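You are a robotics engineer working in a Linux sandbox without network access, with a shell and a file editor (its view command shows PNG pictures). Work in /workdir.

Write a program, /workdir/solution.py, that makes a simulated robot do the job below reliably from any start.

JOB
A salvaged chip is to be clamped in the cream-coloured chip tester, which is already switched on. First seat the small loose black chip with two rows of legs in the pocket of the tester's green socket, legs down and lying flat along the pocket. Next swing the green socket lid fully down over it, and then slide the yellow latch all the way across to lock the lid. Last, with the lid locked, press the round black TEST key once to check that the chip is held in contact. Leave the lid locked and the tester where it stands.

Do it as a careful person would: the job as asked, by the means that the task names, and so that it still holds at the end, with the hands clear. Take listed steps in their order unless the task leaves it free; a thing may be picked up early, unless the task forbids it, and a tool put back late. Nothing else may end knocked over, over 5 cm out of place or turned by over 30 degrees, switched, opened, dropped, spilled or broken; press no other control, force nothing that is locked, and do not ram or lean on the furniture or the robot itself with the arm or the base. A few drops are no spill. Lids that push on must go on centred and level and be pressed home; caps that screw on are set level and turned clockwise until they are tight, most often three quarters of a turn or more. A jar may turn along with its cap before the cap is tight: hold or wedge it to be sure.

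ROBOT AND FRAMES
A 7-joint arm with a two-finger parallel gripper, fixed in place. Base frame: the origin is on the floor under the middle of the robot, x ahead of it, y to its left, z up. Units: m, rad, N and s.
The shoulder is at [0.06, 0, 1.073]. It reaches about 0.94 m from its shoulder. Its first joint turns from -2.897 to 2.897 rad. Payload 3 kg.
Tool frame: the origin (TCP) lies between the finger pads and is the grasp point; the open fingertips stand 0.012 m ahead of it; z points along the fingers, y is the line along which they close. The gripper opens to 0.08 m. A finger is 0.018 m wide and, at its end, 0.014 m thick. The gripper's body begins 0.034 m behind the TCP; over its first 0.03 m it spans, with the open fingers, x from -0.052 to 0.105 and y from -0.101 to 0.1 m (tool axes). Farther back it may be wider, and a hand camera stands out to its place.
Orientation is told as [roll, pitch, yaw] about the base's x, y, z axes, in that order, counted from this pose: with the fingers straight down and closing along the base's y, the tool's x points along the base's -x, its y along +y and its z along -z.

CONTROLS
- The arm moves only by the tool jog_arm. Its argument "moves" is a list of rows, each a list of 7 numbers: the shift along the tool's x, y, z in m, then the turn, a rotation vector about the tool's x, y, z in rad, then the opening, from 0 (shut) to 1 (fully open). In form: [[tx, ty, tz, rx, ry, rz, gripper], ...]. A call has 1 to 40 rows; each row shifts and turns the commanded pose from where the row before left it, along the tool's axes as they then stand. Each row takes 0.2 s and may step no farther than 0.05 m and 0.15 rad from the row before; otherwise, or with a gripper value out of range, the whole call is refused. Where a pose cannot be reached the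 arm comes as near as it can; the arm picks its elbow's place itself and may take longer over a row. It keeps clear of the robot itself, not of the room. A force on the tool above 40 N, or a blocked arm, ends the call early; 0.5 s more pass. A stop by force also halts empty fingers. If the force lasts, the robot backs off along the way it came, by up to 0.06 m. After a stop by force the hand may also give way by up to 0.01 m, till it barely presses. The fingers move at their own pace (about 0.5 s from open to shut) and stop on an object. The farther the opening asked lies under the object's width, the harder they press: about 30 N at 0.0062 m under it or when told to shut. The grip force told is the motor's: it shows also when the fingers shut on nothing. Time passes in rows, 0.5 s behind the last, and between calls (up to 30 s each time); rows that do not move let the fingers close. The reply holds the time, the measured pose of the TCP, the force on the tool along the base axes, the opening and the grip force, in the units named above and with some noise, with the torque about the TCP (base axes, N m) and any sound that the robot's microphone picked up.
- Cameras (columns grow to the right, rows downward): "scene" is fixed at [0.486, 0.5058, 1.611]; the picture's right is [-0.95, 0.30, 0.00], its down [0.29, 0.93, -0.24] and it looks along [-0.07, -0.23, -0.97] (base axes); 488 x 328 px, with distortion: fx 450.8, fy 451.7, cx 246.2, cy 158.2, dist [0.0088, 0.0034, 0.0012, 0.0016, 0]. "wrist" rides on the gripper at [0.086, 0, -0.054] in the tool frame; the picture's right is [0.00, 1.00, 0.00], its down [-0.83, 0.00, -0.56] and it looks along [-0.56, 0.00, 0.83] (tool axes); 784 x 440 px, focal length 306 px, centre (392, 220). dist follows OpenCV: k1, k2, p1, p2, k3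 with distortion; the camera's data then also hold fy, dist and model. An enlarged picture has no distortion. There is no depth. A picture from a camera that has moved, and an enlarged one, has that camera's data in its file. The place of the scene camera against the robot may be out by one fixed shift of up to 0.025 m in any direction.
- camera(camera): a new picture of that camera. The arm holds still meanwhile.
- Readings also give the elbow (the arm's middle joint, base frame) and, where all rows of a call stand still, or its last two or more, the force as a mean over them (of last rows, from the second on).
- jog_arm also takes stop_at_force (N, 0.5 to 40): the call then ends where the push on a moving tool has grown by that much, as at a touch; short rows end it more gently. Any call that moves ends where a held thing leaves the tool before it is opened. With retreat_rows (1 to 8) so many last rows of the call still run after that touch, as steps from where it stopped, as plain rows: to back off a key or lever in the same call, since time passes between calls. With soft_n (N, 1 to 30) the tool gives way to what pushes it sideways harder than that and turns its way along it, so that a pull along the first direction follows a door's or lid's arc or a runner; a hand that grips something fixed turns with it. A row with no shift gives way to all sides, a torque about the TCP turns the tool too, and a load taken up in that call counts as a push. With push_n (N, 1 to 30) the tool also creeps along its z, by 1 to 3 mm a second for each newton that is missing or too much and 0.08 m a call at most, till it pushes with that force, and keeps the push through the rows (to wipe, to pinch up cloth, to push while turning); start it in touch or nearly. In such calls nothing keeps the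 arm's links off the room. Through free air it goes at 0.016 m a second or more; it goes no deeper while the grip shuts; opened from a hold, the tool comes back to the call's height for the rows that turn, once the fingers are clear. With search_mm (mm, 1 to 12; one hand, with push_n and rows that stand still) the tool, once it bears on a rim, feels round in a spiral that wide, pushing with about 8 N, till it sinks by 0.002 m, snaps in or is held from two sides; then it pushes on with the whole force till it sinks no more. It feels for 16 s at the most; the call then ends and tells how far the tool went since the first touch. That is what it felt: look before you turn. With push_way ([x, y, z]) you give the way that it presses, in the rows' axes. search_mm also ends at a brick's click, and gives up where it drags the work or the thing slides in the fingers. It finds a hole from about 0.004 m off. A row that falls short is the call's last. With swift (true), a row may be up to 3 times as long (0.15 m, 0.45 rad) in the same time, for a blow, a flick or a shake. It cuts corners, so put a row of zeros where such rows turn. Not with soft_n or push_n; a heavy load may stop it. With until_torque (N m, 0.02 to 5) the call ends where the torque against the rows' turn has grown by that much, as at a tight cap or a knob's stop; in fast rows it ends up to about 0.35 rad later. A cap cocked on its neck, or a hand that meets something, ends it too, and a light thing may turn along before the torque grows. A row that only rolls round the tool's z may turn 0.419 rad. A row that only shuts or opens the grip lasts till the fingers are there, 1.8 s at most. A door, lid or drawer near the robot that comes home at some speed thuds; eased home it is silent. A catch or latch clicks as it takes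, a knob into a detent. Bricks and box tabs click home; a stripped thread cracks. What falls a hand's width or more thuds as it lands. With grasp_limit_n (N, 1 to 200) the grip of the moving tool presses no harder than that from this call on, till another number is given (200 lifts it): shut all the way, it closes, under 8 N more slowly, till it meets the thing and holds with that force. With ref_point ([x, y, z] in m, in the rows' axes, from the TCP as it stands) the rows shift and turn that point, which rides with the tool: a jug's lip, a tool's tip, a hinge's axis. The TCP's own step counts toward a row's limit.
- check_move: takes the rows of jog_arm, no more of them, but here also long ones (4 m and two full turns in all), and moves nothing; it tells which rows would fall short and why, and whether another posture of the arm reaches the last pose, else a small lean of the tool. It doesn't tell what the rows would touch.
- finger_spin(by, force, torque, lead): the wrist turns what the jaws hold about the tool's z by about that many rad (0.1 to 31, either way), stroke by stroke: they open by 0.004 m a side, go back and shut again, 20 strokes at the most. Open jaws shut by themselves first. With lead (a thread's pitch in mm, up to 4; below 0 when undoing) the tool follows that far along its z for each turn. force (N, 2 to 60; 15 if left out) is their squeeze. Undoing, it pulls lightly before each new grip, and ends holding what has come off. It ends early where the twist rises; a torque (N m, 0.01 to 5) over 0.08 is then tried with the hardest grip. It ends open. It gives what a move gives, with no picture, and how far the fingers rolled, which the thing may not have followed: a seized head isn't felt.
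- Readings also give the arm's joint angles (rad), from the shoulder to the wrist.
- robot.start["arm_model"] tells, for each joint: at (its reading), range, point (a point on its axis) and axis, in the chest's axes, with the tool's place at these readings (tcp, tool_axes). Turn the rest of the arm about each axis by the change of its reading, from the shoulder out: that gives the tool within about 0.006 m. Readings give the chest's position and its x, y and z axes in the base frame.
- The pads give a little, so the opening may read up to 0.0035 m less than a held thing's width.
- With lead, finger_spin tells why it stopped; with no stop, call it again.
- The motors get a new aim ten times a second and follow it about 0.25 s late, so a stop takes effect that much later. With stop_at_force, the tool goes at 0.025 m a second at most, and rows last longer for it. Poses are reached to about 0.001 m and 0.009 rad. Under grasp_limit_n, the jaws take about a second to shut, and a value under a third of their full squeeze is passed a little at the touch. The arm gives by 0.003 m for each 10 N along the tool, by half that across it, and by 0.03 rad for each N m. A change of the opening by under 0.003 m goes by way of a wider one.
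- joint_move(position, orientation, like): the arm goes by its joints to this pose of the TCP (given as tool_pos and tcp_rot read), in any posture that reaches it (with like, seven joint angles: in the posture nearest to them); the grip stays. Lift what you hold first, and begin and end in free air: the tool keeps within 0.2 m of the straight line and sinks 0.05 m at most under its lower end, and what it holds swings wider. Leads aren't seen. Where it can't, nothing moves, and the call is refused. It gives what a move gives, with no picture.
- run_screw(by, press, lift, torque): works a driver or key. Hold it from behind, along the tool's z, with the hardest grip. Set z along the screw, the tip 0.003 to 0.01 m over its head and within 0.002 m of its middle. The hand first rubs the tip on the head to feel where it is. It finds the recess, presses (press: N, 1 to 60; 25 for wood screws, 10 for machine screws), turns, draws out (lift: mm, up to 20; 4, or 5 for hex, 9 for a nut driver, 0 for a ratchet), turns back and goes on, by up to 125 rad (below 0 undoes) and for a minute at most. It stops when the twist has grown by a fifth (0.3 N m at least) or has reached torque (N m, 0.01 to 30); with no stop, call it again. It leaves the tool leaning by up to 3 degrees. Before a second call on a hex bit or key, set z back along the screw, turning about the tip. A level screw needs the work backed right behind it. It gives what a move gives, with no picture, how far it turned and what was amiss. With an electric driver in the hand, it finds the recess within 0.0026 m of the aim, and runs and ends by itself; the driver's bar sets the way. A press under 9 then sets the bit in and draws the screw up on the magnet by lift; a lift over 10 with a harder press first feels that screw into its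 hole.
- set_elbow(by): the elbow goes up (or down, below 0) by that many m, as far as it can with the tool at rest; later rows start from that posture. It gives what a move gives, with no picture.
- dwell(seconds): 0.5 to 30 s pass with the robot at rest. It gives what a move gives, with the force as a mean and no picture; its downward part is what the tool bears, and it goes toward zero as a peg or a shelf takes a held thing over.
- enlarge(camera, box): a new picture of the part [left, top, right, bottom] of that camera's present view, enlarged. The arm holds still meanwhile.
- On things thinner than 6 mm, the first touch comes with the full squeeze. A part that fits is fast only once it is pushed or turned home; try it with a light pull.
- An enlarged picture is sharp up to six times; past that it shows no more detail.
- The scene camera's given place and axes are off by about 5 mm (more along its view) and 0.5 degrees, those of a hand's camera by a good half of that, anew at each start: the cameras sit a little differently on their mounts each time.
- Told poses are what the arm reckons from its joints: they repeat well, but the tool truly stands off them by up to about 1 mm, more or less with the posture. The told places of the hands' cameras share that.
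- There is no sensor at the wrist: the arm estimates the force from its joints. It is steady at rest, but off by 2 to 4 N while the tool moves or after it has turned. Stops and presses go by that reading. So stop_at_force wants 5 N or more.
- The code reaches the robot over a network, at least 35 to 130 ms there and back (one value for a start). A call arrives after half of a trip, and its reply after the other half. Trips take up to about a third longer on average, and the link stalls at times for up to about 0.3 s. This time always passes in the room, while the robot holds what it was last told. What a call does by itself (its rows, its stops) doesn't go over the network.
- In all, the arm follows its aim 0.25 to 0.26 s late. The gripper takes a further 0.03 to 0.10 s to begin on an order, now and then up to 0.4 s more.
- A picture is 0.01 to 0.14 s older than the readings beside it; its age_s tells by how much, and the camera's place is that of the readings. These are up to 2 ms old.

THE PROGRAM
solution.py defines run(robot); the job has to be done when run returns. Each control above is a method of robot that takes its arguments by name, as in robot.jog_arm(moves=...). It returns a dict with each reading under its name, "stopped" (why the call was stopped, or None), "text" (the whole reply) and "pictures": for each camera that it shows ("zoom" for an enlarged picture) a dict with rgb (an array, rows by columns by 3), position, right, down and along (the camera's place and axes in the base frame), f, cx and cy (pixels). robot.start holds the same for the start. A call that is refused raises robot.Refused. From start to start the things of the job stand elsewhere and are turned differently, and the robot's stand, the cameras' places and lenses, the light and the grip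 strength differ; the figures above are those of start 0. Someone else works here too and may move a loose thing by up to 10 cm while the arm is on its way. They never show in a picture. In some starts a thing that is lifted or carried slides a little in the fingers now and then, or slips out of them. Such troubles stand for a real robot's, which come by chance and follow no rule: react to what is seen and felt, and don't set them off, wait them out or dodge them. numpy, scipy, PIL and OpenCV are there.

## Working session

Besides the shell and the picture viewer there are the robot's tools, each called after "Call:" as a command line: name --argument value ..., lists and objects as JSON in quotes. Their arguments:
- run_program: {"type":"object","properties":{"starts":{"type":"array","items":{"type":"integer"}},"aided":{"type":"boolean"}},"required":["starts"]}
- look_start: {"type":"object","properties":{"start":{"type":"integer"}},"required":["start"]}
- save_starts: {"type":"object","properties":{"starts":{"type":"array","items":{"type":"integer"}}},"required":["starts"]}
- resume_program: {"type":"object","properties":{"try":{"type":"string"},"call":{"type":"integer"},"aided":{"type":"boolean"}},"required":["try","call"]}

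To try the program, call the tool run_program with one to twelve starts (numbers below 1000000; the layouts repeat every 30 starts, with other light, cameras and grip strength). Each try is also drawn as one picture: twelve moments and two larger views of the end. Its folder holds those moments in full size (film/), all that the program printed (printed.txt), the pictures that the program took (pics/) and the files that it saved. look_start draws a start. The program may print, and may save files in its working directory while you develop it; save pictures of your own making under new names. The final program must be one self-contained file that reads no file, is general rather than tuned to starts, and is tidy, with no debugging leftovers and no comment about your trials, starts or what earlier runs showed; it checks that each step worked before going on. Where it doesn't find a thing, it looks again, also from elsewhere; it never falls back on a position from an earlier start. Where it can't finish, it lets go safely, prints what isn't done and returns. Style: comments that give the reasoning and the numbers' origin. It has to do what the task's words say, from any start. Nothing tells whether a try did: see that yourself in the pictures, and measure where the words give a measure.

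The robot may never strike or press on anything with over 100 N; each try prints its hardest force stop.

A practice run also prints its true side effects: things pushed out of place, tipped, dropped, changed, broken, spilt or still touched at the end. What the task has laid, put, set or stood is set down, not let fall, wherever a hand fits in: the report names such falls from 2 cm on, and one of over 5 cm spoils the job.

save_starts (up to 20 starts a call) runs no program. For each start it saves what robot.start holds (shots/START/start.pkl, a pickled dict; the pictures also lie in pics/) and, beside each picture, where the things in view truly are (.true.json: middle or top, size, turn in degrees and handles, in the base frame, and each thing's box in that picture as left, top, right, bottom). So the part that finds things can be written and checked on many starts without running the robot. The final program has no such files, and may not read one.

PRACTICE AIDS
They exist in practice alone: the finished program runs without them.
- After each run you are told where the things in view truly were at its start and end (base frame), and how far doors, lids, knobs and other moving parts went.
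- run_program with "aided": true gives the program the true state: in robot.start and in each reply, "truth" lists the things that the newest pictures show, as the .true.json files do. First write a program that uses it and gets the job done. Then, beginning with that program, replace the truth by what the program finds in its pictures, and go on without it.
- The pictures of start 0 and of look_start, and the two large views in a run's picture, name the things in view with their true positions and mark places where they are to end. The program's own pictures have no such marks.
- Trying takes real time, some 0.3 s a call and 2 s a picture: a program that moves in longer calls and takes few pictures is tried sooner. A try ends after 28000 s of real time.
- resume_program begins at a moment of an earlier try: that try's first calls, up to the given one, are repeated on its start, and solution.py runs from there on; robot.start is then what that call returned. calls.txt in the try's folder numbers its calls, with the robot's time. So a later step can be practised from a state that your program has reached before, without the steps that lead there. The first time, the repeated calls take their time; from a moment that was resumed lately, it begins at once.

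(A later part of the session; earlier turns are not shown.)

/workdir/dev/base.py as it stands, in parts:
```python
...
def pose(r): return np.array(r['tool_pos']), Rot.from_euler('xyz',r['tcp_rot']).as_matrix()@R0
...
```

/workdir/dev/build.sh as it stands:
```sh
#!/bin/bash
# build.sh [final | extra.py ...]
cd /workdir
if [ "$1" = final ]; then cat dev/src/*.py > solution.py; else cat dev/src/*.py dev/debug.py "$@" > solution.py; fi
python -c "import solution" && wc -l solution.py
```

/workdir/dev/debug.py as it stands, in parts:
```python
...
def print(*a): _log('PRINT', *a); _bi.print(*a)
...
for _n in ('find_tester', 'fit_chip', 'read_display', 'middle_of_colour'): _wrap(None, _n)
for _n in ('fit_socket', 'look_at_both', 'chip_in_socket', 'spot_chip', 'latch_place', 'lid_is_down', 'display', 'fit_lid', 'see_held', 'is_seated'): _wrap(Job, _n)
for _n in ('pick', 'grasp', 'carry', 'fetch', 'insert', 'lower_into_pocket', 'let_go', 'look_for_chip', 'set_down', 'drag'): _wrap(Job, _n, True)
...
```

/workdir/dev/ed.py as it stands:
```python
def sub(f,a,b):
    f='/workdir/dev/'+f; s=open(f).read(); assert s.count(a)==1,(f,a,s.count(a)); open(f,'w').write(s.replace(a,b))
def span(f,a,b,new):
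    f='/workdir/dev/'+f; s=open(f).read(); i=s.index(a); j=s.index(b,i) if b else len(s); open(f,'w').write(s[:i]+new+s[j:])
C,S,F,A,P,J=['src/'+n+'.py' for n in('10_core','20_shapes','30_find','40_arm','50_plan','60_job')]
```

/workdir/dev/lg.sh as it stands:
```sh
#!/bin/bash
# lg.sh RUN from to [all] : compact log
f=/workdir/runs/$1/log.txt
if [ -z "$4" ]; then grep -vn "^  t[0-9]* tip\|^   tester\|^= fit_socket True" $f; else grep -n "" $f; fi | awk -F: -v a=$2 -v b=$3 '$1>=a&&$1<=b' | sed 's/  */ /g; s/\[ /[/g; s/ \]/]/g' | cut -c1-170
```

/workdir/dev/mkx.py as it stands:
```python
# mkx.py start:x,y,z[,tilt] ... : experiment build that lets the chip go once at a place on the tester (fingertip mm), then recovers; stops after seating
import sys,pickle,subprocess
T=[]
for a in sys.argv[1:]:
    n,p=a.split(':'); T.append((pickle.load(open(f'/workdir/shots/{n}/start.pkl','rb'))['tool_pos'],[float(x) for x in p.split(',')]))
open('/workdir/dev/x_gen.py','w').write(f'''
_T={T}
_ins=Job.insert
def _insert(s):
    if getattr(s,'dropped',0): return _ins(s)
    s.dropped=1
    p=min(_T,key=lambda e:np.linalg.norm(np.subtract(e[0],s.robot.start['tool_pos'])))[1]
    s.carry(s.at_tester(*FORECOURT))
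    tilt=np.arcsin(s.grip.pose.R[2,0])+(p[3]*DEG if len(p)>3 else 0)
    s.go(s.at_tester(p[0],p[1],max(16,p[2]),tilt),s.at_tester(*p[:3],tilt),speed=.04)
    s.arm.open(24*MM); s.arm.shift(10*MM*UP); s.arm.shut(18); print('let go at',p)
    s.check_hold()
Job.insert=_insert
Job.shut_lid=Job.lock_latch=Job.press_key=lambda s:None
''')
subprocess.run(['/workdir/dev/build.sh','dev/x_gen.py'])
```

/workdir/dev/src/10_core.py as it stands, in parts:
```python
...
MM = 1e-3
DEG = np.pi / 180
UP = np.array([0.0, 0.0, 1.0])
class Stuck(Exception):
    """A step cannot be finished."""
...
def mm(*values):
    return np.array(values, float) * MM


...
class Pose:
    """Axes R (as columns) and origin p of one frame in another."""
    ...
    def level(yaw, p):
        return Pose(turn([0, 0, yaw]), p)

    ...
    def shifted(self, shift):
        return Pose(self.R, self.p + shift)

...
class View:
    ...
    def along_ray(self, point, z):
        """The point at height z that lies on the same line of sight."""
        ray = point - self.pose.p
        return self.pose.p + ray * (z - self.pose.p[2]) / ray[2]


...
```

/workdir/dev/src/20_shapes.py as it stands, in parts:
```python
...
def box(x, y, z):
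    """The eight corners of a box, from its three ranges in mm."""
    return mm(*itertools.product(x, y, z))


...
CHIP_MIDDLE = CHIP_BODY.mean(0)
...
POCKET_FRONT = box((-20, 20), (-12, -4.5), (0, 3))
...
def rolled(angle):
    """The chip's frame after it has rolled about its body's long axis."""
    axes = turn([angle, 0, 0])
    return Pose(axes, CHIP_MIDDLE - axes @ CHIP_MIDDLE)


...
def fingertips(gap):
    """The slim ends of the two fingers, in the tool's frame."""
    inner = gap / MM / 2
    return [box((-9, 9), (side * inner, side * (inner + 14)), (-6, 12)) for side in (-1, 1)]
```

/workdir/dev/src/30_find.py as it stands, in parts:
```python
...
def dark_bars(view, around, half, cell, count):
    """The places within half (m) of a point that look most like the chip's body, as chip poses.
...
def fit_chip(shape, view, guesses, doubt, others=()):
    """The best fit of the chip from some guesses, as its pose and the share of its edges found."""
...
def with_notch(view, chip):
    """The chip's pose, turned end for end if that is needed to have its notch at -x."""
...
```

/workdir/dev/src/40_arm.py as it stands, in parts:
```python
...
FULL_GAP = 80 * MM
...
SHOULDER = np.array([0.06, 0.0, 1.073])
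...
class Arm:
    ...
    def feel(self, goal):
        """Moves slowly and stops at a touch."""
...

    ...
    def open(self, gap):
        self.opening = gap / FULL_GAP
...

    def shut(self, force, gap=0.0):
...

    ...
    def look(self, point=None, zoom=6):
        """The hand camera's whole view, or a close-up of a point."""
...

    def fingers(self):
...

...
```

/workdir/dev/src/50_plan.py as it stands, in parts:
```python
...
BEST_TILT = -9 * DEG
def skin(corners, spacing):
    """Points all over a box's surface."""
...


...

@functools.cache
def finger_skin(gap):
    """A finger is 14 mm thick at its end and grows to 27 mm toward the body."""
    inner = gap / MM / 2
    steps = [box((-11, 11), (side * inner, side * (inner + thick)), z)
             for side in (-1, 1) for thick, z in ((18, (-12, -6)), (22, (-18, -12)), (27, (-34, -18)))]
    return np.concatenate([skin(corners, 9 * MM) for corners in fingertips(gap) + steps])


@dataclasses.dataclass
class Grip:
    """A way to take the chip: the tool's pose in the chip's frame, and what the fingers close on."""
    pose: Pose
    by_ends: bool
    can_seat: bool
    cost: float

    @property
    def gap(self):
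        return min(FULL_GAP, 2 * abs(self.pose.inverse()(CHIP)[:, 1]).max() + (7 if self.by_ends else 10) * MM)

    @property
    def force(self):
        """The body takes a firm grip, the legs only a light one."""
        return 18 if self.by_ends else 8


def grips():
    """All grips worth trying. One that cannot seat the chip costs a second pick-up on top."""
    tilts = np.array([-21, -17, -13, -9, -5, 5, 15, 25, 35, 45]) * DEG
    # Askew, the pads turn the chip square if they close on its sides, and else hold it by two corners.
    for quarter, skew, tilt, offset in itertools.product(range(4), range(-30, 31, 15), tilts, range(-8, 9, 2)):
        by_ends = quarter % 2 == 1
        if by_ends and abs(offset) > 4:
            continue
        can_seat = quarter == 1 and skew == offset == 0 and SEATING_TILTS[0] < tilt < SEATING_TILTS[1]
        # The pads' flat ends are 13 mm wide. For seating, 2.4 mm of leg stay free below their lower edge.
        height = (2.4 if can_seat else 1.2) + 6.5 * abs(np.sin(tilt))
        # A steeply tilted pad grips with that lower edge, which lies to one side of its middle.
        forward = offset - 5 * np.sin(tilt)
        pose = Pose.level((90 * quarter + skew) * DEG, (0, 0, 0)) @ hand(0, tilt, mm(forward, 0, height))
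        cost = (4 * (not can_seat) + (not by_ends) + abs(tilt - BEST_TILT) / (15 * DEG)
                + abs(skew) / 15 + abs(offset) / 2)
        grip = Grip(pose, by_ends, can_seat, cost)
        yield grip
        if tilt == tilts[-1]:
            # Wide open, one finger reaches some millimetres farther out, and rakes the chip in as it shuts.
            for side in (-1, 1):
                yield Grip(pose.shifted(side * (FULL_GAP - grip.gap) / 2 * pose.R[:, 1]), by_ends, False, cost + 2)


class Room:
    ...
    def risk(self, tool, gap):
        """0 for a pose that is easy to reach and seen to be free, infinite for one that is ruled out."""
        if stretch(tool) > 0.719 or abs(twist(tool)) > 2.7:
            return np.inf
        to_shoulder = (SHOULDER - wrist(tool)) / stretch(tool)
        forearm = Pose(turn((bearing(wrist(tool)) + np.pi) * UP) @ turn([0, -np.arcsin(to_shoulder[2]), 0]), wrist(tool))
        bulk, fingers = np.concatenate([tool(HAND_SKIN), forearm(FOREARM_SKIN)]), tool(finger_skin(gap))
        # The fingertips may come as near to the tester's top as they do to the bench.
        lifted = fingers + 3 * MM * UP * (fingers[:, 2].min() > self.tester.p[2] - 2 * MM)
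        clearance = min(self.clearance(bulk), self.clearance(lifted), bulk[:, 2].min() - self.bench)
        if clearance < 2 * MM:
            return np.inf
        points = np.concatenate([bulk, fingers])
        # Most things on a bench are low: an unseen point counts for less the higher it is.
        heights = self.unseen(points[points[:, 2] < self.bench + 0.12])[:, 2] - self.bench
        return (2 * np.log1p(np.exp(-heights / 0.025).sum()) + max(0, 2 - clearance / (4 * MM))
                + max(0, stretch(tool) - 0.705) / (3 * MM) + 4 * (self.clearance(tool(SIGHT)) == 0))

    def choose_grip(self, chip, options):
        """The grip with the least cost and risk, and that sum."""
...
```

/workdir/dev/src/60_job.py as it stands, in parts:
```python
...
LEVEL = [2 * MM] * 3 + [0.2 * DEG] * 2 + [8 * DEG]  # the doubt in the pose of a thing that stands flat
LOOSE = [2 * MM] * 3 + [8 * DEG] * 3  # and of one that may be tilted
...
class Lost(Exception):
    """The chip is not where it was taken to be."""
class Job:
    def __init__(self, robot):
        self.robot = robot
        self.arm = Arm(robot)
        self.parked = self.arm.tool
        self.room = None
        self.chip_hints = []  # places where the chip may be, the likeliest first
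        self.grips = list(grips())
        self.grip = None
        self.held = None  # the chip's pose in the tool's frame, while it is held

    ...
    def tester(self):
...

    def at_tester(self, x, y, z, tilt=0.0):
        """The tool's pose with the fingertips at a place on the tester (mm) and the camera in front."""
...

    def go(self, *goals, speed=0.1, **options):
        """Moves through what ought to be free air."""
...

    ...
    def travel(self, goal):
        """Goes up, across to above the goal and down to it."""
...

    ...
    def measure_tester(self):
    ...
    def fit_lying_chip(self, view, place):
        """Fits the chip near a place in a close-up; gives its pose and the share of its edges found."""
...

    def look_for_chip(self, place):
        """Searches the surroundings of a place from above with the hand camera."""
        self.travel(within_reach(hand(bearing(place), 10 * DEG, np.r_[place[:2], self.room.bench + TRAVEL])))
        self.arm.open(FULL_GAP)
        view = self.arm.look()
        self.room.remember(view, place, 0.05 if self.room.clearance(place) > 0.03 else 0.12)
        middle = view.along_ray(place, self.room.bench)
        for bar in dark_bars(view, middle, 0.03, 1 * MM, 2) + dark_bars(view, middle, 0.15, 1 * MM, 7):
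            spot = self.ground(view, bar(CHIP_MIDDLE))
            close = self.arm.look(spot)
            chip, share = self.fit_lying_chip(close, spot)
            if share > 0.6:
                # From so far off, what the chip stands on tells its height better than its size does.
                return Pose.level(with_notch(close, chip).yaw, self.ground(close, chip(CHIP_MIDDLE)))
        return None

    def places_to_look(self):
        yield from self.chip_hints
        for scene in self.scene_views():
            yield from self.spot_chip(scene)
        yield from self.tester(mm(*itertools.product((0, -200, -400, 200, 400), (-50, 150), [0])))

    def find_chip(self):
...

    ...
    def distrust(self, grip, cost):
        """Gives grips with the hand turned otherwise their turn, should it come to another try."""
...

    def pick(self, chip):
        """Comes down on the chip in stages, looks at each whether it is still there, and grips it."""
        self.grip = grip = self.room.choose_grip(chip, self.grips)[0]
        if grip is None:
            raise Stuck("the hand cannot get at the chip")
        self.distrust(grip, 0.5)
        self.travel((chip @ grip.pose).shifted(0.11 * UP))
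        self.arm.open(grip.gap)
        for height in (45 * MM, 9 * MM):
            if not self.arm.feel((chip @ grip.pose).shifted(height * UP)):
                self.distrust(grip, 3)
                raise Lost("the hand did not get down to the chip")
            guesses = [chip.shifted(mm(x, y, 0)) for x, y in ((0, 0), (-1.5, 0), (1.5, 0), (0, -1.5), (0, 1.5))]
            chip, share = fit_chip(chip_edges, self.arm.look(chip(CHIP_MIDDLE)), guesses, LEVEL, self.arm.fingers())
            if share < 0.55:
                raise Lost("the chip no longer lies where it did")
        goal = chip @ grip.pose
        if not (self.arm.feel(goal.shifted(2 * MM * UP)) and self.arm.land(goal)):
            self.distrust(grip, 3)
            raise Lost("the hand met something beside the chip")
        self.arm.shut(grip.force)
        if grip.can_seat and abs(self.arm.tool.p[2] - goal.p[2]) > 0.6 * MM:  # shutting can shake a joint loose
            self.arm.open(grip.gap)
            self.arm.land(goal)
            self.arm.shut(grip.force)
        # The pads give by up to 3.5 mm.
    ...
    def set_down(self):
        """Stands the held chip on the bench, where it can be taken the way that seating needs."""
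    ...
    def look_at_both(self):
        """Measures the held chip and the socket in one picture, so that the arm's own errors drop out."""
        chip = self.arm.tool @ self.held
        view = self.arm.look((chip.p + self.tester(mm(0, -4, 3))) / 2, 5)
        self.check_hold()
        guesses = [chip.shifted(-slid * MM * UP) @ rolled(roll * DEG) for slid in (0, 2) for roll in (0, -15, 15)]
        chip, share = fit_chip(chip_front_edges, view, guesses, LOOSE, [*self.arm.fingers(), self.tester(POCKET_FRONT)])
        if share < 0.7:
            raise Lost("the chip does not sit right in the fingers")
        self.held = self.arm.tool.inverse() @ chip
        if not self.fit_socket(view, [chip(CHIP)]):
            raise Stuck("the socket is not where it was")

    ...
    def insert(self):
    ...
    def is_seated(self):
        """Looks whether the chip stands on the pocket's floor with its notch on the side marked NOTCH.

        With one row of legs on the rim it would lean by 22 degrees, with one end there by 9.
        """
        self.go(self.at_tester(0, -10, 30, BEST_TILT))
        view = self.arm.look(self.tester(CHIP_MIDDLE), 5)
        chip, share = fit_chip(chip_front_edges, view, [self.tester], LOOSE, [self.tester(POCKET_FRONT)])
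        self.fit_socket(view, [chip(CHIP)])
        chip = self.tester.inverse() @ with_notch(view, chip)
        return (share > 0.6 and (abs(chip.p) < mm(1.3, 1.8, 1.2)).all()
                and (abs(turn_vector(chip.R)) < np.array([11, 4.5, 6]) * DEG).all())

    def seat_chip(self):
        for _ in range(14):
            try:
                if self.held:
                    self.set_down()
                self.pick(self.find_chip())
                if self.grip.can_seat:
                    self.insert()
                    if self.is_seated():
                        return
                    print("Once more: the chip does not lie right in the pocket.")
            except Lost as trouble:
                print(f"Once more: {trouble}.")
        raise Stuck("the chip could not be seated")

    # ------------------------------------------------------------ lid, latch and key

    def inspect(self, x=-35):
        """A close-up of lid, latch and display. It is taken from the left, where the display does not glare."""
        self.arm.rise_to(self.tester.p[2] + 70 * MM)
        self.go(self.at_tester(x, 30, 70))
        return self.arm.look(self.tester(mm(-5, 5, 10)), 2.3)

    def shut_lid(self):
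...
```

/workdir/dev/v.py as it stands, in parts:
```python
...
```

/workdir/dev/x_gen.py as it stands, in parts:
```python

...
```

```bash
cd /workdir && n=$(grep -n "let go at" runs/019_start29/log.txt | head -1 | cut -d: -f1); dev/lg.sh 019_start29 $((n+10)) $((n+62)) a | grep -v VIEW | cut -c1-135
```

```text
68:= fit_chip ([-0.72 -0.14 0.64 0.01 -0. -178.48], 0.9216)
69:= look_for_chip [-0.2 -0.74 3. 0. 0. 1.52]
70:> pick
71:GRIP (Grip ends=True seat=False tilt=45 tip=[-26.77 3.54 5.8] cost=9.6, 10.4) [-0.2 -0.74 3. 0. 0. 1.52] 0.488
72: t73 tip [-27.1 2.1 145.3] tilt 45.1 w 79.9 F [1.4 2.5 -4.5] 
73: t74 tip [-27.3 2.3 119.6] tilt 45.1 w 79.9 F [1.8 0.3 -3.9] 
74: t75 tip [-27.2 2.1 119.6] tilt 45.0 w 79.9 F [1.8 0.4 -4.] 
75: t79 tip [-27.3 2.2 53.4] tilt 44.9 w 79.9 F [-1.2 2.3 0.8] 
76: t80 tip [-27.4 2.3 53.8] tilt 44.9 w 79.9 F [-1.4 2.2 0.8] 
78:= fit_chip ([-1.77 -0.64 7.8 -0.02 -0.01 -0.11], 0.8158)
79: t82 tip [-28.6 2.8 21.9] tilt 45.0 w 79.9 F [1.8 -1.4 -0.6] 
80: t83 tip [-28.5 2.7 22.2] tilt 45.0 w 79.9 F [1.5 -1.6 -0.6] 
82:= fit_chip ([-1.76 -0.45 5.19 -0.01 -0. -0.05], 0.9718)
83: t84 tip [-28.6 3.4 13.4] tilt 45.4 w 79.9 F [-0.2 1.1 0.4] 
84: t85 tip [-29.1 2.7 10.4] tilt 44.8 w 79.9 F [0.1 1.5 -0.3] 
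85: t88 tip [-28.2 3.2 11.3] tilt 44.8 w 79.9 F [-0.4 -0.1 0.6] 
86: t92 tip [-26.8 4.1 11.5] tilt 44.7 w 18.5 F [-0.2 -3.3 2.4] heard: click 
87:> set_down
88:= free_spot [-126.83 -0.47 -34. 0. 0. -45.05]
89:> carry
90: t92 tip [-28.5 3.2 15.7] tilt 44.7 w 18.5 F [-0.9 0.5 0.2] chip [-28.55 -1.18 9.51 -0.01 0.04 -0.01]
91: t94 tip [15.3 -36.4 15.8] tilt 44.7 w 18.5 F [-0.7 -0.6 1.] chip [15.24 -40.8 9.61 -0.01 -0. 0.01]
92: t95 tip [15.1 -36.1 15.8] tilt 44.7 w 18.5 F [-0.7 -0.3 1.] chip [15.02 -40.5 9.61 -0.01 0.08 0.03]
93: t97 tip [14.9 -36.8 15.8] tilt 0.1 w 18.5 F [-0.4 -0.5 0.8] chip [14.87 -44.32 14.41 -44.59 -0.37 -0.28]
94: t98 tip [20.9 -94.4 16.3] tilt -0.2 w 18.5 F [0.4 -0.2 0.5] chip [19.73 -101.8 14.96 -44.94 0.04 -8.36]
95: t100 tip [-80.9 -95.2 16.7] tilt 0.2 w 18.5 F [1.2 -0.1 0.4] chip [-83.51 -102.19 15.3 -44.53 0.21 -20.45]
96: t102 tip [-123.4 2.6 16.1] tilt 0.2 w 18.5 F [-1. 0. 1.6] chip [-128.81 -2.57 14.7 -44.53 0.15 -45.78]
97: t104 tip [-123.1 2.4 15.7] tilt 44.6 w 18.5 F [-0.5 -0.6 1.1] chip [-126.21 -0.72 9.51 -0.07 -0.29 -45.31]
98: t106 tip [-123.7 3.1 -23.8] tilt 44.6 w 18.5 F [0.3 0.2 2.7] chip [-126.82 0.06 -29.99 -0.13 0.16 -45.04]
99: t107 tip [-123.9 3.2 -24.] tilt 44.7 w 18.5 F [-0.9 -1.7 6.9] chip [-126.99 0.18 -30.19 -0.01 0.12 -45.02]
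100:> let_go
101: t110 tip [-124. 3.1 -23.8] tilt 44.6 w 26.6 F [-0. -0.2 0.6] 
102: t111 tip [-123.9 2.6 -2.9] tilt 44.6 w 26.6 F [0.7 0.8 -1.5] 
103:> look_for_chip
104: t113 tip [-123.9 2. 145.8] tilt 44.5 w 26.6 F [0. 0.4 -0.1] 
105: t117 tip [-123.9 3. 147.2] tilt 9.8 w 26.6 F [-0.7 -0.1 1.7] 
106: t118 tip [-123.9 3.6 144.6] tilt 10.3 w 26.6 F [-2. 0.3 3.] 
107: t119 tip [-124.1 3.5 145.2] tilt 10.3 w 79.9 F [-1.5 0.3 2.9] 
108: t120 tip [-124.1 3.5 145.2] tilt 10.3 w 79.9 F [-1.4 0.3 3.] 
110: t122 tip [-124.1 3.5 145.2] tilt 10.3 w 79.9 F [-1.3 0.1 3.1] 
112:= fit_chip ([-125.79 2.43 -36.14 0.03 0.01 132.9], 1)
113:= look_for_chip [-125.32 2.02 -34. 0. 0. -47.1]
114:> pick
115:GRIP (Grip ends=True seat=True tilt=-13 tip=[0. 1.12 3.86] cost=0.3, 0.2667) [-125.32 2.02 -34. 0. 0. -47.1] 0.6437
116: t126 tip [-123.9 2.7 145.9] tilt -12.8 w 79.9 F [-4.4 1.7 6.8] 
117: t128 tip [-125. 2.9 80.2] tilt -13.4 w 79.9 F [-4.1 -1.3 6.8] 
118: t130 tip [-125. 2.8 80.1] tilt -13.4 w 27.0 F [-4.1 -1.2 6.7] 
119: t134 tip [-124.2 2.9 14.6] tilt -12.9 w 27.0 F [-0.7 1.2 -0.5] 
```

```bash
cd /workdir && for s in 29 0 13 22; do n=$(grep -n "let go at" runs/019_start$s/log.txt | head -1 | cut -d: -f1); echo "== $s"; dev/lg.sh 019_start$s $((n+2)) $((n+62)) | grep -v "^[0-9]*:>" | cut -d: -f2- | tr '\n' ' ' | sed 's/= fit_chip//g' | cut -c1-900; echo; done
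```

```text
== 29
VIEW 6 VIEW 7  ([-0.72 -0.14 0.64 0.01 -0. -178.48], 0.9216) = look_for_chip [-0.2 -0.74 3. 0. 0. 1.52] GRIP (Grip ends=True seat=False tilt=45 tip=[-26.77 3.54 5.8] cost=9.6, 10.4) [-0.2 -0.74 3. 0. 0. 1.52] 0.488 VIEW 8  ([-1.77 -0.64 7.8 -0.02 -0.01 -0.11], 0.8158) VIEW 9  ([-1.76 -0.45 5.19 -0.01 -0. -0.05], 0.9718) = free_spot [-126.83 -0.47 -34. 0. 0. -45.05] VIEW 10 VIEW 11  ([-125.79 2.43 -36.14 0.03 0.01 132.9], 1) = look_for_chip [-125.32 2.02 -34. 0. 0. -47.1] GRIP (Grip ends=True seat=True tilt=-13 tip=[0. 1.12 3.86] cost=0.3, 0.2667) [-125.32 2.02 -34. 0. 0. -47.1] 0.6437 

== 0
VIEW 6 VIEW 7  ([0.73 -0.08 1.12 0.01 0.01 -176.02], 0.9048) = look_for_chip [1.1 -0.63 3. 0. 0. 3.98] GRIP (Grip ends=True seat=False tilt=45 tip=[-26.77 3.54 5.8] cost=9.6, 10.99) [1.1 -0.63 3. 0. 0. 3.98] 0.5532 VIEW 8  ([1.67 0.54 0.36 -0.06 -0.01 -0.18], 1) VIEW 9  ([1.39 0.7 2.3 -0.07 -0.02 -0.88], 0.9718) = free_spot [-121.92 -49.49 -34. 0. 0. -45.88] PRINT Once more: the chip has slipped out of the fingers. VIEW 10 VIEW 11  ([12.06 -53.52 0.1 -0. 0. -88.44], 0.2639) VIEW 12  ([103.65 90.34 -34.31 0. -0. -148.62], 0.0687) VIEW 13 VIEW 14  ([13.16 -6.06 2.37 0. -0. -133.25], 0.2097) VIEW 15  ([2.82 43.12 -0.46 0. -0.01 96.77], 0.7027) = look_for_chip [2.94 42.82 0. 0. 0. -83.23] GRIP (Grip ends=True seat=False tilt=45 tip=[25.04 7.19 5.8] cost=12.6, 17.99) [2.94 42.82 0. 0. 0. -83.23] 0.6288 

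== 13
VIEW 6 VIEW 7  ([19.4 -102.7 -34.99 -0.04 -0.01 163.84], 1) = look_for_chip [19.6 -102.82 -34. 0. 0. -16.16] GRIP (Grip ends=True seat=True tilt=-5 tip=[0. 0.44 2.97] cost=0.3, 3.528) [19.6 -102.82 -34. 0. 0. -16.16] 0.4573 VIEW 8  ([19.25 -102.61 -33.78 -0.11 -0.01 -16.13], 0.9437) VIEW 9  ([19.17 -102.87 -34.13 -0.11 -0.01 -15.86], 0.00641) PRINT Once more: the chip no longer lies where it did. VIEW 10 VIEW 11  ([-56.58 -121.75 -36.3 -0.04 0.09 163.97], 1) = look_for_chip [-55.44 -122.03 -34. 0. 0. -16.03] GRIP (Grip ends=True seat=True tilt=-5 tip=[0. 0.44 2.97] cost=0.8, 3.726) [-55.44 -122.03 -34. 0. 0. -16.03] 0.501 VIEW 12  ([-55.97 -122.21 -34.03 -0.12 -0. -16.03], 0.9507) VIEW 13  ([-55.95 -122.38 -34.04 -0.13 -0.02 -15.99], 1) 

== 22
VIEW 14 VIEW 15  ([4.45 -25.96 -0.47 0.01 0. -159.13], 0.9259) = look_for_chip [4.54 -26.06 0. 0. 0. 20.87] GRIP (Grip ends=True seat=False tilt=-9 tip=[-0.2 0.76 2.22] cost=5.0, 6.048) [4.54 -26.06 0. 0. 0. 20.87] 0.5724 VIEW 16  ([4.73 -26.57 -0.21 -0.08 -0.01 20.87], 0.9577) VIEW 17  ([5.13 -26.76 -0.17 -0.07 -0.04 20.71], 0.8974) = free_spot [105.32 -26.76 -34. 0. 0. 65.71] VIEW 18 VIEW 19  ([104.61 -26.78 -35.16 0.01 0. -112.72], 0.9808) = look_for_chip [104.75 -27.08 -34. 0. 0. 67.28] GRIP (Grip ends=True seat=True tilt=-5 tip=[0. 0.44 2.97] cost=0.3, 0.2667) [104.75 -27.08 -34. 0. 0. 67.28] 0.5423 VIEW 20 
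```

```bash
cd /workdir && python dev/v.py 019_start29 3 0.45 7 8 9 019_start0:7 9 15; for s in 13 22 29; do n=$(grep -n "turned in the\|not sit right" runs/019_start$s/log.txt | head -1 | cut -d: -f1); dev/lg.sh 019_start$s $((n-7)) $((n)) a | grep -v "tester\|fit_sock"| cut -c1-150; done
```

```text
138: t136 tip [-0.2 0.6 4.6] tilt -4.9 w 18.7 F [-0.1 -1.4 1.] chip [-0.14 -0.34 1.66 -0.25 0.08 0.14]
139:VIEW 15
140:= fit_chip ([-0.1 -0.01 2.56 9.55 -0.17 0.04], 1)
143:= look_at_both None
144: t138 tip [-0.1 0.9 9.5] tilt -4.9 w 18.7 F [0. -0.3 0.1] chip [-0.07 0.24 7.43 9.62 -0.16 0.16]
145:PRINT Once more: the chip has turned in the fingers.
226: t231 tip [-0.4 -0.3 4.6] tilt -4.9 w 18.7 F [-0.2 0.7 -1.9] chip [-0.34 -0.54 1.52 -0.14 -0.27 0.22]
227:VIEW 23
228:= fit_chip ([-0.37 -0.33 1.99 5.26 0.07 0.14], 0.9833)
231:= look_at_both None
232: t233 tip [-0.3 -0.1 10.4] tilt -4.9 w 18.7 F [-0.1 0.3 -1.6] chip [-0.28 -0.16 7.81 5.2 -0.01 0.36]
233:PRINT Once more: the chip has turned in the fingers.
137: t152 tip [14.7 -36.2 16.2] tilt 0.0 w 18.5 F [1.5 0.9 -2.8] chip [14.76 -38.1 12.34 -13.06 -0.07 0.08]
138: t153 tip [15.7 -35.8 16.2] tilt 0.0 w 18.5 F [1.3 0.8 -2.8] chip [15.76 -37.7 12.34 -13.06 -0.07 0.08]
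139: t154 tip [-0.2 -1.4 15.6] tilt -9.0 w 18.5 F [-0.1 0.7 -3.3] chip [-0.17 -2.73 11.53 -4.07 -0.2 -0.07]
140: t156 tip [0.3 0.9 12.4] tilt -13.1 w 18.5 F [0.8 1.8 -3.1] chip [0.27 -0.09 8.21 0.06 0.3 0.38]
141: t156 tip [0.2 0.9 12.3] tilt -13.1 w 18.5 F [0.8 1.5 -3.3] chip [0.17 -0.09 8.11 0.06 0.3 0.38]
142:VIEW 14
143:= fit_chip ([-0.02 -0.13 7.28 0.33 -0.03 3.15], 0.6012)
144:PRINT Once more: the chip does not sit right in the fingers.
```

View /workdir/dev/m.png

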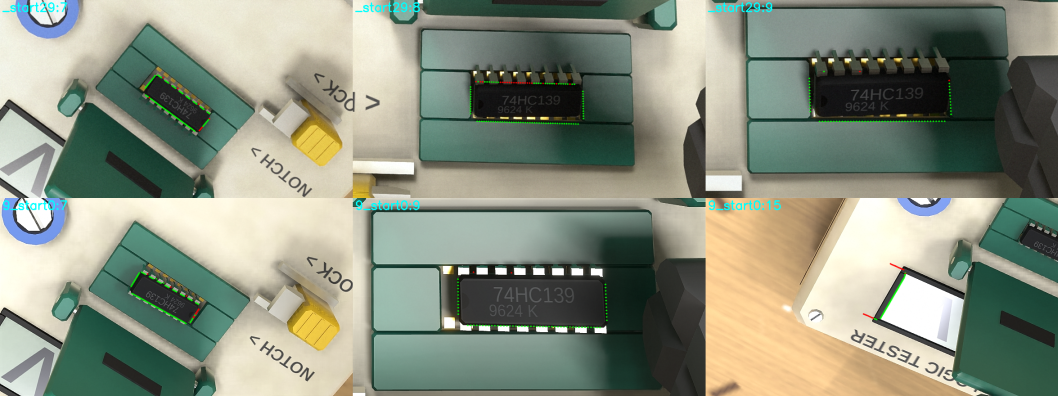

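```bash
cd /workdir && cat > /tmp/e.py <<'EOF'
exec(open('/workdir/dev/ed.py').read())
# swept volume, softer clearance limit
span(P,'@functools.cache\ndef finger_skin','@dataclasses','''@functools.cache
def finger_skin(gap):
    """Points on the fingers, also on their way from wide open to shut.

    A finger is 14 mm thick at its end and grows to 27 mm toward the body.
    """
    inner = gap / MM / 2
    steps = [box((-11, 11), (side * inner, side * (inner + thick)), z)
             for side in (-1, 1) for thick, z in ((18, (-12, -6)), (22, (-18, -12)), (27, (-34, -18)))]
    on_the_way = [finger_skin(gap - 20 * MM)] if gap > 40 * MM else []
    return np.concatenate([skin(corners, 9 * MM) for corners in fingertips(gap) + steps] + on_the_way)


''')
sub(P,"        if clearance < 2 * MM:\n","        if clearance < 0.5 * MM:\n")
sub(P,"max(0, 2 - clearance / (4 * MM))","max(0, 4 * MM / clearance - 0.5)")
sub(J,"""        self.grips = list(grips())
""","""        self.false_leads = []  # places where a closer look showed no chip
        self.grips = list(grips())
""")
span(J,"        for bar in dark_bars(view, middle, 0.03, 1 * MM, 2)","    def places_to_look",'''        best, best_share = None, 0.6
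        for bar in dark_bars(view, middle, 0.03, 1 * MM, 2) + dark_bars(view, middle, 0.15, 1 * MM, 7):
            spot = self.ground(view, bar(CHIP_MIDDLE))
            close = self.arm.look(spot)
            chip, share = self.fit_lying_chip(close, spot)
            share -= 0.1 * sum(np.linalg.norm(spot - lead) < 10 * MM for lead in self.false_leads)
            if share > best_share:
                # From so far off, what the chip stands on tells its height better than its size does.
                best = Pose.level(with_notch(close, chip).yaw, self.ground(close, chip(CHIP_MIDDLE)))
                best_share = share
            if best_share > 0.8:  # other dark bars lack the legs, or an end
                break
        return best

''')
span(J,"    def pick(self, chip):","        goal = chip @ grip.pose\n",'''    def look_again(self, chip, ground):
        """The lying chip's pose from close by. The arm's own error may put it up to 1 mm off its ground."""
        view = self.arm.look(chip(CHIP_MIDDLE))
        guesses = [chip.shifted(mm(x, y, 0)) for x, y in ((0, 0), (-1.5, 0), (1.5, 0), (0, -1.5), (0, 1.5))]
        seen, share = fit_chip(chip_edges, view, guesses, LEVEL, self.arm.fingers())
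        if share < 0.8:  # it may lean on something
            guesses = [guess @ rolled(roll * DEG) for guess in guesses for roll in (0, -22, 22)]
            seen, share = fit_chip(chip_edges, view, guesses, LOOSE, [*self.arm.fingers(), self.tester(POCKET_FRONT)])
        if share < 0.55:
            self.false_leads.append(chip.p)
            raise Lost("the chip no longer lies where it did")
        height = np.clip(seen.p[2], ground - 1 * MM, ground + 1 * MM)
        return Pose.level(seen.yaw, view.along_ray(seen(CHIP_MIDDLE), height + CHIP_MIDDLE[2]) - CHIP_MIDDLE)

    def pick(self, chip):
        """Comes down on the chip in stages, looks at each whether it is still there, and grips it."""
        far_out = np.linalg.norm(chip.p - SHOULDER) > 0.92
        options = [grip for grip in self.grips if far_out or not grip.rakes]
        self.grip = grip = self.room.choose_grip(chip, options)[0]
        if grip is None:
            raise Stuck("the hand cannot get at the chip")
        self.distrust(grip, 0.5)
        self.travel((chip @ grip.pose).shifted(0.11 * UP))
        self.arm.open(grip.gap)
        ground = chip.p[2]
        for height in (45 * MM, 9 * MM):
            if not self.arm.feel((chip @ grip.pose).shifted(height * UP)):
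                self.distrust(grip, 3)
                raise Lost("the hand did not get down to the chip")
            chip = self.look_again(chip, ground)
''')
sub(P,"    cost: float\n","    cost: float\n    rakes: bool = False\n")
sub(P,"""                yield Grip(pose.shifted(side * (FULL_GAP - grip.gap) / 2 * pose.R[:, 1]), by_ends, False, cost + 2)
""","""                aside = side * (FULL_GAP - grip.gap) / 2 * pose.R[:, 1]
                yield Grip(pose.shifted(aside), by_ends, False, cost + 2, rakes=True)
""")
sub(J,'raise Stuck("the socket is not where it was")','raise Lost("the socket is not where it was")')
span(J,"        self.go(self.at_tester(0, -10, 30, BEST_TILT))\n        view = self.arm.look(self.tester(CHIP_MIDDLE), 5)","        chip, share = fit_chip(chip_front","""        self.go(self.at_tester(0, -10, 30, BEST_TILT))
        view = self.arm.look(self.tester(CHIP_MIDDLE), 5)
""")
span(J,"    def seat_chip(self):","    # ------------------------------------------------------------ lid",'''    def take_for_seating(self):
        """Picks the chip up, and sets it down to take it anew, till it is held the way that seating needs."""
        for _ in range(10):
            try:
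                if self.held:
                    self.set_down()
                self.pick(self.find_chip())
                if self.grip.can_seat:
                    return
            except Lost as trouble:
                print(f"Once more: {trouble}.")
        raise Stuck("the chip could not be picked up")

    def seat_chip(self):
        for _ in range(6):
            self.take_for_seating()
            try:
                self.insert()
            except Lost as trouble:
                print(f"Once more: {trouble}.")
                with contextlib.suppress(Lost):
                    if self.held:
                        self.set_down()
                # The tester may have been nudged, and a chip that slipped may have dropped into place.
                if not self.measure_tester():
                    raise Stuck("the socket cannot be made out any more") from trouble
            if self.is_seated():
                return
        raise Stuck("the chip could not be seated")

''')
EOF
python /tmp/e.py; sed -i "s/'see_held', 'is_seated'/'look_again', 'is_seated'/" dev/debug.py; python dev/t10.py | awk '{print $1,$3,$(NF)}' | tr '\n' ';'; python dev/mkx.py 29:0,2.5,11 0:3,0,11 11:0,-3,12 13:6,5,14,-8
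```

```text
0 90 0.1;1 -90 0.2;2 75 0.3;3 -75 0.2;4 90 0.3;5 -0 0.2;6 90 0.1;7 90 0.2;8 -90 0.3;9 -90 0.2;10 180 0.4;11 90 0.1;12 90 0.2;13 90 0.1;14 120 0.4;15 -105 0.3;16 -75 0.3;17 180 0.4;18 -90 0.3;19 90 0.1;20 75 0.4;21 90 0.2;22 90 0.1;23 -120 0.3;24 90 0.1;25 -90 0.5;26 90 0.1;27 -90 0.3;28 180 0.5;29 90 0.1;1413 solution.py
```

Call:
run_program --starts '[29,0,11,13]'

```text
start 29: the program ran to its end; ended at 1138 s after 1220 calls; force stops 0; side effects: none; picture: runs/020_start29/film.png
truly, at the start (base frame, m): logic chip middle [0.543, 0.615, 0.743], turned -58.0 degrees; test socket top [0.545, 0.4, 0.774], turned -90.0 degrees; test socket lid middle [0.567, 0.4, 0.806], turned to 100.0 degrees (shut 0.0, open 100.0); test socket latch middle [0.526, 0.433, 0.785], slid to 0.0 (shut 0.007, open 0.0); test key middle [0.488, 0.365, 0.776], slid to -0.0 (shut 0.0, open 0.002); chip tester switch middle [0.485, 0.425, 0.779], slid to 0.01 (shut 0.0, open 0.01)
truly, at the end (base frame, m): logic chip middle [0.527, 0.275, 0.744], turned -90.0 degrees; test socket top [0.544, 0.4, 0.774], turned -90.0 degrees; test socket lid middle [0.566, 0.4, 0.806], turned to 100.0 degrees (shut 0.0, open 100.0); test socket latch middle [0.525, 0.432, 0.785], slid to 0.0 (shut 0.007, open 0.0); test key middle [0.487, 0.364, 0.776], slid to -0.0 (shut 0.0, open 0.002); red test lead middle [0.694, -0.018, 0.747]; black test lead middle [0.695, 0.067, 0.747]; red probe middle [0.819, -0.05, 0.747], turned -90.0 degrees; multimeter dial middle [0.872, 0.025, 0.783], turned to 0.0 degrees (shut 0.0, open 120.0); 1 amp fuse middle [0.73, -0.14, 0.747], turned -90.0 degrees; black probe middle [0.819, 0.099, 0.747], turned -90.0 degrees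; used perfboard middle [0.64, -0.15, 0.741], turned -90.0 degrees; multimeter middle [0.879, 0.025, 0.762], turned -90.0 degrees; chip tray middle [0.75, -0.17, 0.746], turned -90.0 degrees; blown fuse middle [0.728, -0.195, 0.747], turned -90.0 degrees; wash dish middle [0.92, 0.175, 0.763], turned -90.0 degrees
truly, parts that move: test socket lid turns from 0 (shut) to 100 (open) degrees: 100 at the start, 100 to 100 on the way, 100 at the end; test socket latch slides from 7 (shut) to 0 (open) mm: 0 at the start, 0 to 0 on the way, 0 at the end; test key slides from 0 (shut) to 2 (open) mm: -0 at the start, -0 to -0 on the way, -0 at the end; chip tester switch slides from 0 (shut) to 10 (open) mm: 10 at the start, 10 to 10 on the way, 10 at the end; supply trimmer turns from 0 (shut) to 240 (open) degrees: 120 at the start, 120 to 120 on the way, 120 at the end; hot plate dial turns from 0 (shut) to 180 (open) degrees: 0 at the start, 0 to 0 on the way, 0 at the end; fume fan switch slides from 0 (shut) to 10 (open) mm: 0 at the start, 0 to 0 on the way, 0 at the end; multimeter dial turns from 0 (shut) to 120 (open) degrees: 0 at the start, 0 to 0 on the way, 0 at the end
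Done: find the tester.
let go at [0.0, 2.5, 11.0]
Once more: the chip has slipped out of the fingers.
Once more: the chip does not sit right in the fingers.
Once more: the chip no longer lies where it did.
Once more: the chip no longer lies where it did.
Once more: the chip no longer lies where it did.
Once more: the chip no longer lies where it did.
Stopped: the chip was not found. Not done: seat the chip, shut the lid, lock the latch, check the contact with TEST.

start 0: the program ran to its end; ended at 168 s after 145 calls; force stops 0; side effects: none; picture: runs/020_start0/film.png
truly, at the start (base frame, m): logic chip middle [0.505, 0.471, 0.743], turned -68.0 degrees; test socket top [0.645, 0.4, 0.774], turned -90.0 degrees; test socket lid middle [0.667, 0.4, 0.806], turned to 100.0 degrees (shut 0.0, open 100.0); test socket latch middle [0.626, 0.433, 0.785], slid to 0.0 (shut 0.007, open 0.0); test key middle [0.588, 0.365, 0.776], slid to -0.0 (shut 0.0, open 0.002)
truly, at the end (base frame, m): logic chip middle [0.645, 0.4, 0.777], turned -90.0 degrees; test socket top [0.645, 0.4, 0.774], turned -90.0 degrees; test socket lid middle [0.667, 0.4, 0.806], turned to 100.0 degrees (shut 0.0, open 100.0); test socket latch middle [0.626, 0.433, 0.785], slid to 0.0 (shut 0.007, open 0.0); test key middle [0.588, 0.365, 0.776], slid to -0.0 (shut 0.0, open 0.002); supply trimmer middle [0.646, 0.356, 0.777], turned to 120.0 degrees (shut 0.0, open 240.0); chip tester switch middle [0.585, 0.425, 0.779], slid to 0.01 (shut 0.0, open 0.01); chip tester middle [0.64, 0.4, 0.763], turned -90.0 degrees; hot plate dial middle [0.906, 0.3, 0.771], turned to 0.0 degrees (shut 0.0, open 180.0); small blue board middle [0.924, 0.465, 0.742],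 turned -84.0 degrees; spare circuit board middle [0.79, 0.695, 0.761], turned -90.0 degrees; hot plate middle [0.98, 0.34, 0.781], turned -90.0 degrees; fume fan switch middle [0.955, 0.54, 0.759], slid to 0.0 (shut 0.0, open 0.01); dusty filter middle [0.978, 0.57, 0.848], turned -90.0 degrees; perfboard middle [0.924, 0.6, 0.741], turned -90.0 degrees; black test lead middle [0.795, 0.068, 0.747]
truly, parts that move: test socket lid turns from 0 (shut) to 100 (open) degrees: 100 at the start, 100 to 100 on the way, 100 at the end; test socket latch slides from 7 (shut) to 0 (open) mm: 0 at the start, 0 to 0 on the way, 0 at the end; test key slides from 0 (shut) to 2 (open) mm: -0 at the start, -0 to -0 on the way, -0 at the end; supply trimmer turns from 0 (shut) to 240 (open) degrees: 120 at the start, 120 to 120 on the way, 120 at the end; chip tester switch slides from 0 (shut) to 10 (open) mm: 10 at the start, 10 to 10 on the way, 10 at the end; hot plate dial turns from 0 (shut) to 180 (open) degrees: 0 at the start, 0 to 0 on the way, 0 at the end; fume fan switch slides from 0 (shut) to 10 (open) mm: 0 at the start, 0 to 0 on the way, 0 at the end
Done: find the tester.
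let go at [3.0, 0.0, 11.0]
Once more: the chip has slipped out of the fingers.
Done: seat the chip.
Done: shut the lid.
Done: lock the latch.
Done: check the contact with TEST.

start 11: the program ran to its end; ended at 207 s after 158 calls; force stops 0; side effects: none; picture: runs/020_start11/film.png
truly, at the start (base frame, m): logic chip middle [0.644, 0.492, 0.743], turned 100.0 degrees; test socket top [0.595, 0.35, 0.774], turned -90.0 degrees; test socket lid middle [0.617, 0.35, 0.806], turned to 100.0 degrees (shut 0.0, open 100.0); test socket latch middle [0.576, 0.383, 0.785], slid to 0.0 (shut 0.007, open 0.0); test key middle [0.538, 0.315, 0.776], slid to -0.0 (shut 0.0, open 0.002); chip tester switch middle [0.535, 0.375, 0.779], slid to 0.01 (shut 0.0, open 0.01); supply trimmer middle [0.596, 0.306, 0.777], turned to 120.0 degrees (shut 0.0, open 240.0); chip tester middle [0.59, 0.35, 0.763], turned -90.0 degrees
truly, at the end (base frame, m): logic chip middle [0.595, 0.35, 0.777], turned -91.0 degrees; test socket top [0.595, 0.35, 0.774], turned -90.0 degrees; test socket lid middle [0.617, 0.35, 0.806], turned to 100.0 degrees (shut 0.0, open 100.0); test socket latch middle [0.576, 0.384, 0.785], slid to 0.0 (shut 0.007, open 0.0); test key middle [0.538, 0.316, 0.776], slid to -0.0 (shut 0.0, open 0.002); supply trimmer middle [0.596, 0.306, 0.777], turned to 120.0 degrees (shut 0.0, open 240.0); chip tester switch middle [0.535, 0.376, 0.779], slid to 0.01 (shut 0.0, open 0.01); chip tester middle [0.59, 0.35, 0.763], turned -90.0 degrees; hot plate dial middle [0.856, 0.25, 0.771], turned to 0.0 degrees (shut 0.0, open 180.0); small blue board middle [0.874, 0.415, 0.742], turned -84.0 degrees; spare circuit board middle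 [0.74, 0.645, 0.761], turned -90.0 degrees; hot plate middle [0.93, 0.29, 0.781], turned -90.0 degrees; fume fan switch middle [0.905, 0.49, 0.759], slid to 0.0 (shut 0.0, open 0.01); dusty filter middle [0.928, 0.52, 0.848], turned -90.0 degrees; perfboard middle [0.874, 0.55, 0.741], turned -90.0 degrees; black test lead middle [0.745, 0.018, 0.747]
truly, parts that move: test socket lid turns from 0 (shut) to 100 (open) degrees: 100 at the start, 100 to 100 on the way, 100 at the end; test socket latch slides from 7 (shut) to 0 (open) mm: 0 at the start, 0 to 0 on the way, 0 at the end; test key slides from 0 (shut) to 2 (open) mm: -0 at the start, -0 to -0 on the way, -0 at the end; chip tester switch slides from 0 (shut) to 10 (open) mm: 10 at the start, 10 to 10 on the way, 10 at the end; supply trimmer turns from 0 (shut) to 240 (open) degrees: 120 at the start, 120 to 120 on the way, 120 at the end; hot plate dial turns from 0 (shut) to 180 (open) degrees: 0 at the start, 0 to 0 on the way, 0 at the end; fume fan switch slides from 0 (shut) to 10 (open) mm: 0 at the start, 0 to 0 on the way, 0 at the end
Done: find the tester.
let go at [0.0, -3.0, 12.0]
Once more: the chip has slipped out of the fingers.
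Once more: the chip does not sit right in the fingers.
Done: seat the chip.
Done: shut the lid.
Done: lock the latch.
Done: check the contact with TEST.

start 13: the program ran to its end; ended at 86 s after 65 calls; force stops 0; side effects: none; picture: runs/020_start13/film.png
truly, at the start (base frame, m): logic chip middle [0.659, 0.425, 0.743], turned 125.0 degrees; test socket top [0.545, 0.4, 0.774], turned -90.0 degrees; test socket lid middle [0.567, 0.4, 0.806], turned to 100.0 degrees (shut 0.0, open 100.0); test socket latch middle [0.526, 0.433, 0.785], slid to 0.0 (shut 0.007, open 0.0); test key middle [0.488, 0.365, 0.776], slid to -0.0 (shut 0.0, open 0.002); supply trimmer middle [0.546, 0.356, 0.777], turned to 120.0 degrees (shut 0.0, open 240.0); chip tester switch middle [0.485, 0.425, 0.779], slid to 0.01 (shut 0.0, open 0.01); chip tester middle [0.54, 0.4, 0.763], turned -90.0 degrees
truly, at the end (base frame, m): logic chip middle [0.55, 0.392, 0.78], turned -88.0 degrees; test socket top [0.545, 0.4, 0.774], turned -90.0 degrees; test socket lid middle [0.567, 0.4, 0.806], turned to 100.0 degrees (shut 0.0, open 100.0); test socket latch middle [0.526, 0.433, 0.785], slid to 0.0 (shut 0.007, open 0.0); test key middle [0.488, 0.365, 0.776], slid to -0.0 (shut 0.0, open 0.002); supply trimmer middle [0.546, 0.356, 0.777], turned to 120.0 degrees (shut 0.0, open 240.0); chip tester switch middle [0.485, 0.425, 0.779], slid to 0.01 (shut 0.0, open 0.01); chip tester middle [0.54, 0.4, 0.763], turned -90.0 degrees; hot plate dial middle [0.807, 0.3, 0.771], turned to 0.0 degrees (shut 0.0, open 180.0); small blue board middle [0.824, 0.465, 0.742], turned -84.0 degrees; hot plate middle [0.88, 0.34, 0.781], turned -90.0 degrees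; spare circuit board middle [0.69, 0.695, 0.761], turned -90.0 degrees; fume fan switch middle [0.855, 0.54, 0.759], slid to 0.0 (shut 0.0, open 0.01); dusty filter middle [0.878, 0.57, 0.848], turned -90.0 degrees; perfboard middle [0.824, 0.6, 0.741], turned -90.0 degrees; black test lead middle [0.695, 0.067, 0.747]
truly, parts that move: test socket lid turns from 0 (shut) to 100 (open) degrees: 100 at the start, 100 to 100 on the way, 100 at the end; test socket latch slides from 7 (shut) to 0 (open) mm: 0 at the start, 0 to 0 on the way, 0 at the end; test key slides from 0 (shut) to 2 (open) mm: -0 at the start, -0 to -0 on the way, -0 at the end; supply trimmer turns from 0 (shut) to 240 (open) degrees: 120 at the start, 120 to 120 on the way, 120 at the end; chip tester switch slides from 0 (shut) to 10 (open) mm: 10 at the start, 10 to 10 on the way, 10 at the end; hot plate dial turns from 0 (shut) to 180 (open) degrees: 0 at the start, 0 to 0 on the way, 0 at the end; fume fan switch slides from 0 (shut) to 10 (open) mm: 0 at the start, 0 to 0 on the way, 0 at the end
Done: find the tester.
let go at [6.0, 5.0, 14.0, -8.0]
Once more: the chip has slipped out of the fingers.
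Stopped: the hand cannot get at the chip. Not done: seat the chip, shut the lid, lock the latch, check the contact with TEST.
```

```bash
cd /workdir && for s in 29 11; do n=$(grep -n "let go at" runs/020_start$s/log.txt | head -1 | cut -d: -f1); echo "== $s"; dev/lg.sh 020_start$s $((n+2)) $((n+100)) | grep -v "^[0-9]*:>\|look_again\|find_tester" | cut -d: -f2- | tr '\n' ' ' | sed 's/= fit_chip//g' | cut -c1-1150; echo; done
```

```text
== 29
VIEW 6 VIEW 7 VIEW 8  ([0.29 -4.25 1.3 -14.3 -2.59 3.27], 0.5268) = is_seated False VIEW 9 VIEW 10  ([1.05 -2.31 1.65 0. -0. 179.82], 0.6019) VIEW 11  ([0.84 -2. 0.35 0.01 0. 179.84], 0.6117) VIEW 12  ([-147.13 97.49 -33.68 0. -0. 92.22], 0.2391) VIEW 13  ([97.7 121.63 -34.76 -0. -0. 84.35], 0.1216) VIEW 14  ([32.54 -56.8 -5.12 0. -0. -131.57], 0.2368) VIEW 15  ([102.7 90.46 -34. -0. -0. -143.74], 0.05785) VIEW 16  ([-36.04 -64.81 -0.54 -0. 0. -90.08], 0.3241) VIEW 17  ([20.67 139.84 -34.07 0. -0. -144.98], 0.06818) VIEW 18  ([33.67 -55.4 -3.81 -0. 0. -105.47], 0.2456) = look_for_chip [1.39 -2.64 3. 0. 0. -0.16] GRIP (Grip ends=True seat=True tilt=-5 tip=[0. 0.44 2.97] cost=0.3, 3.343) [1.39 -2.64 3. 0. 0. -0.16] 0.5302 VIEW 19  ([0.17 -7.99 6.07 0.09 -0. -0.25], 0.6338)  ([0.16 -7.63 5.79 1.19 0.03 -0.21], 0.7213) VIEW 20  ([-3. -7.96 7.56 0.03 -0.02 -0.15], 0.5032)  ([0.28 -4.8 1.45 6.99 -2.29 -3.3], 0.6744) VIEW 21  ([1.04 -3.34 8.63 -12.91 0.74 0.99], 0.4937) PRINT Once more: the chip does not sit right in the fingers. = free_spot [125.65 -25.18 -34. 0. 0. -0.16] 

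== 11
VIEW 6 VIEW 7 VIEW 8  ([0.34 -2.31 1.49 -7.77 -2.29 -3.43], 0.5612) = is_seated False VIEW 9 VIEW 10  ([0.31 -0.46 2.13 0.04 -0.01 -179.94], 0.9905) = look_for_chip [0.47 -0.71 3. 0. 0. 0.06] GRIP (Grip ends=True seat=True tilt=-9 tip=[0. 0.78 3.42] cost=0.0, 1.553) [0.47 -0.71 3. 0. 0. 0.06] 0.5315 VIEW 11  ([0.54 5.21 -0.19 -0.11 -0. -0.11], 0.5775)  ([0.54 -2.75 1.85 -26.78 0.24 0.19], 0.963) VIEW 12  ([0.55 -0.98 2.33 0.01 0.02 -0.07], 0.6474)  ([0.54 -3.54 2.12 -34.2 0.06 0.08], 0.9653) VIEW 13  ([-2.29 -1.89 9.17 -11.09 -2.3 -5.35], 0.4103) PRINT Once more: the chip does not sit right in the fingers. = free_spot [-1.62 126.01 -34. 0. 0. -45.25] VIEW 14 VIEW 15 VIEW 16  ([-0.03 0.79 0.16 0.97 0.5 0.45], 0.1837) = is_seated False 
```

```bash
cd /workdir && grep -n -A1 "VIEW 2[5-9]$\|VIEW 3[0-6]$" runs/020_start29/log.txt | grep "12[0-9]\.[0-9]* *-1" | head -3 | cut -c1-120; grep -n "VIEW 2[5-9]$\|VIEW 3[0-6]$" runs/020_start29/log.txt | tr '\n' ' '; python dev/v.py 020_start29 3 0.45 8p 21p 26p 020_start11:8p 13p 020_start13:8p
```

```text
186:VIEW 25 188:VIEW 26 191:VIEW 27 194:VIEW 28 197:VIEW 29 200:VIEW 30 203:VIEW 31 206:VIEW 32 209:VIEW 33 224:VIEW 34 226:VIEW 35 229:VIEW 36 
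```

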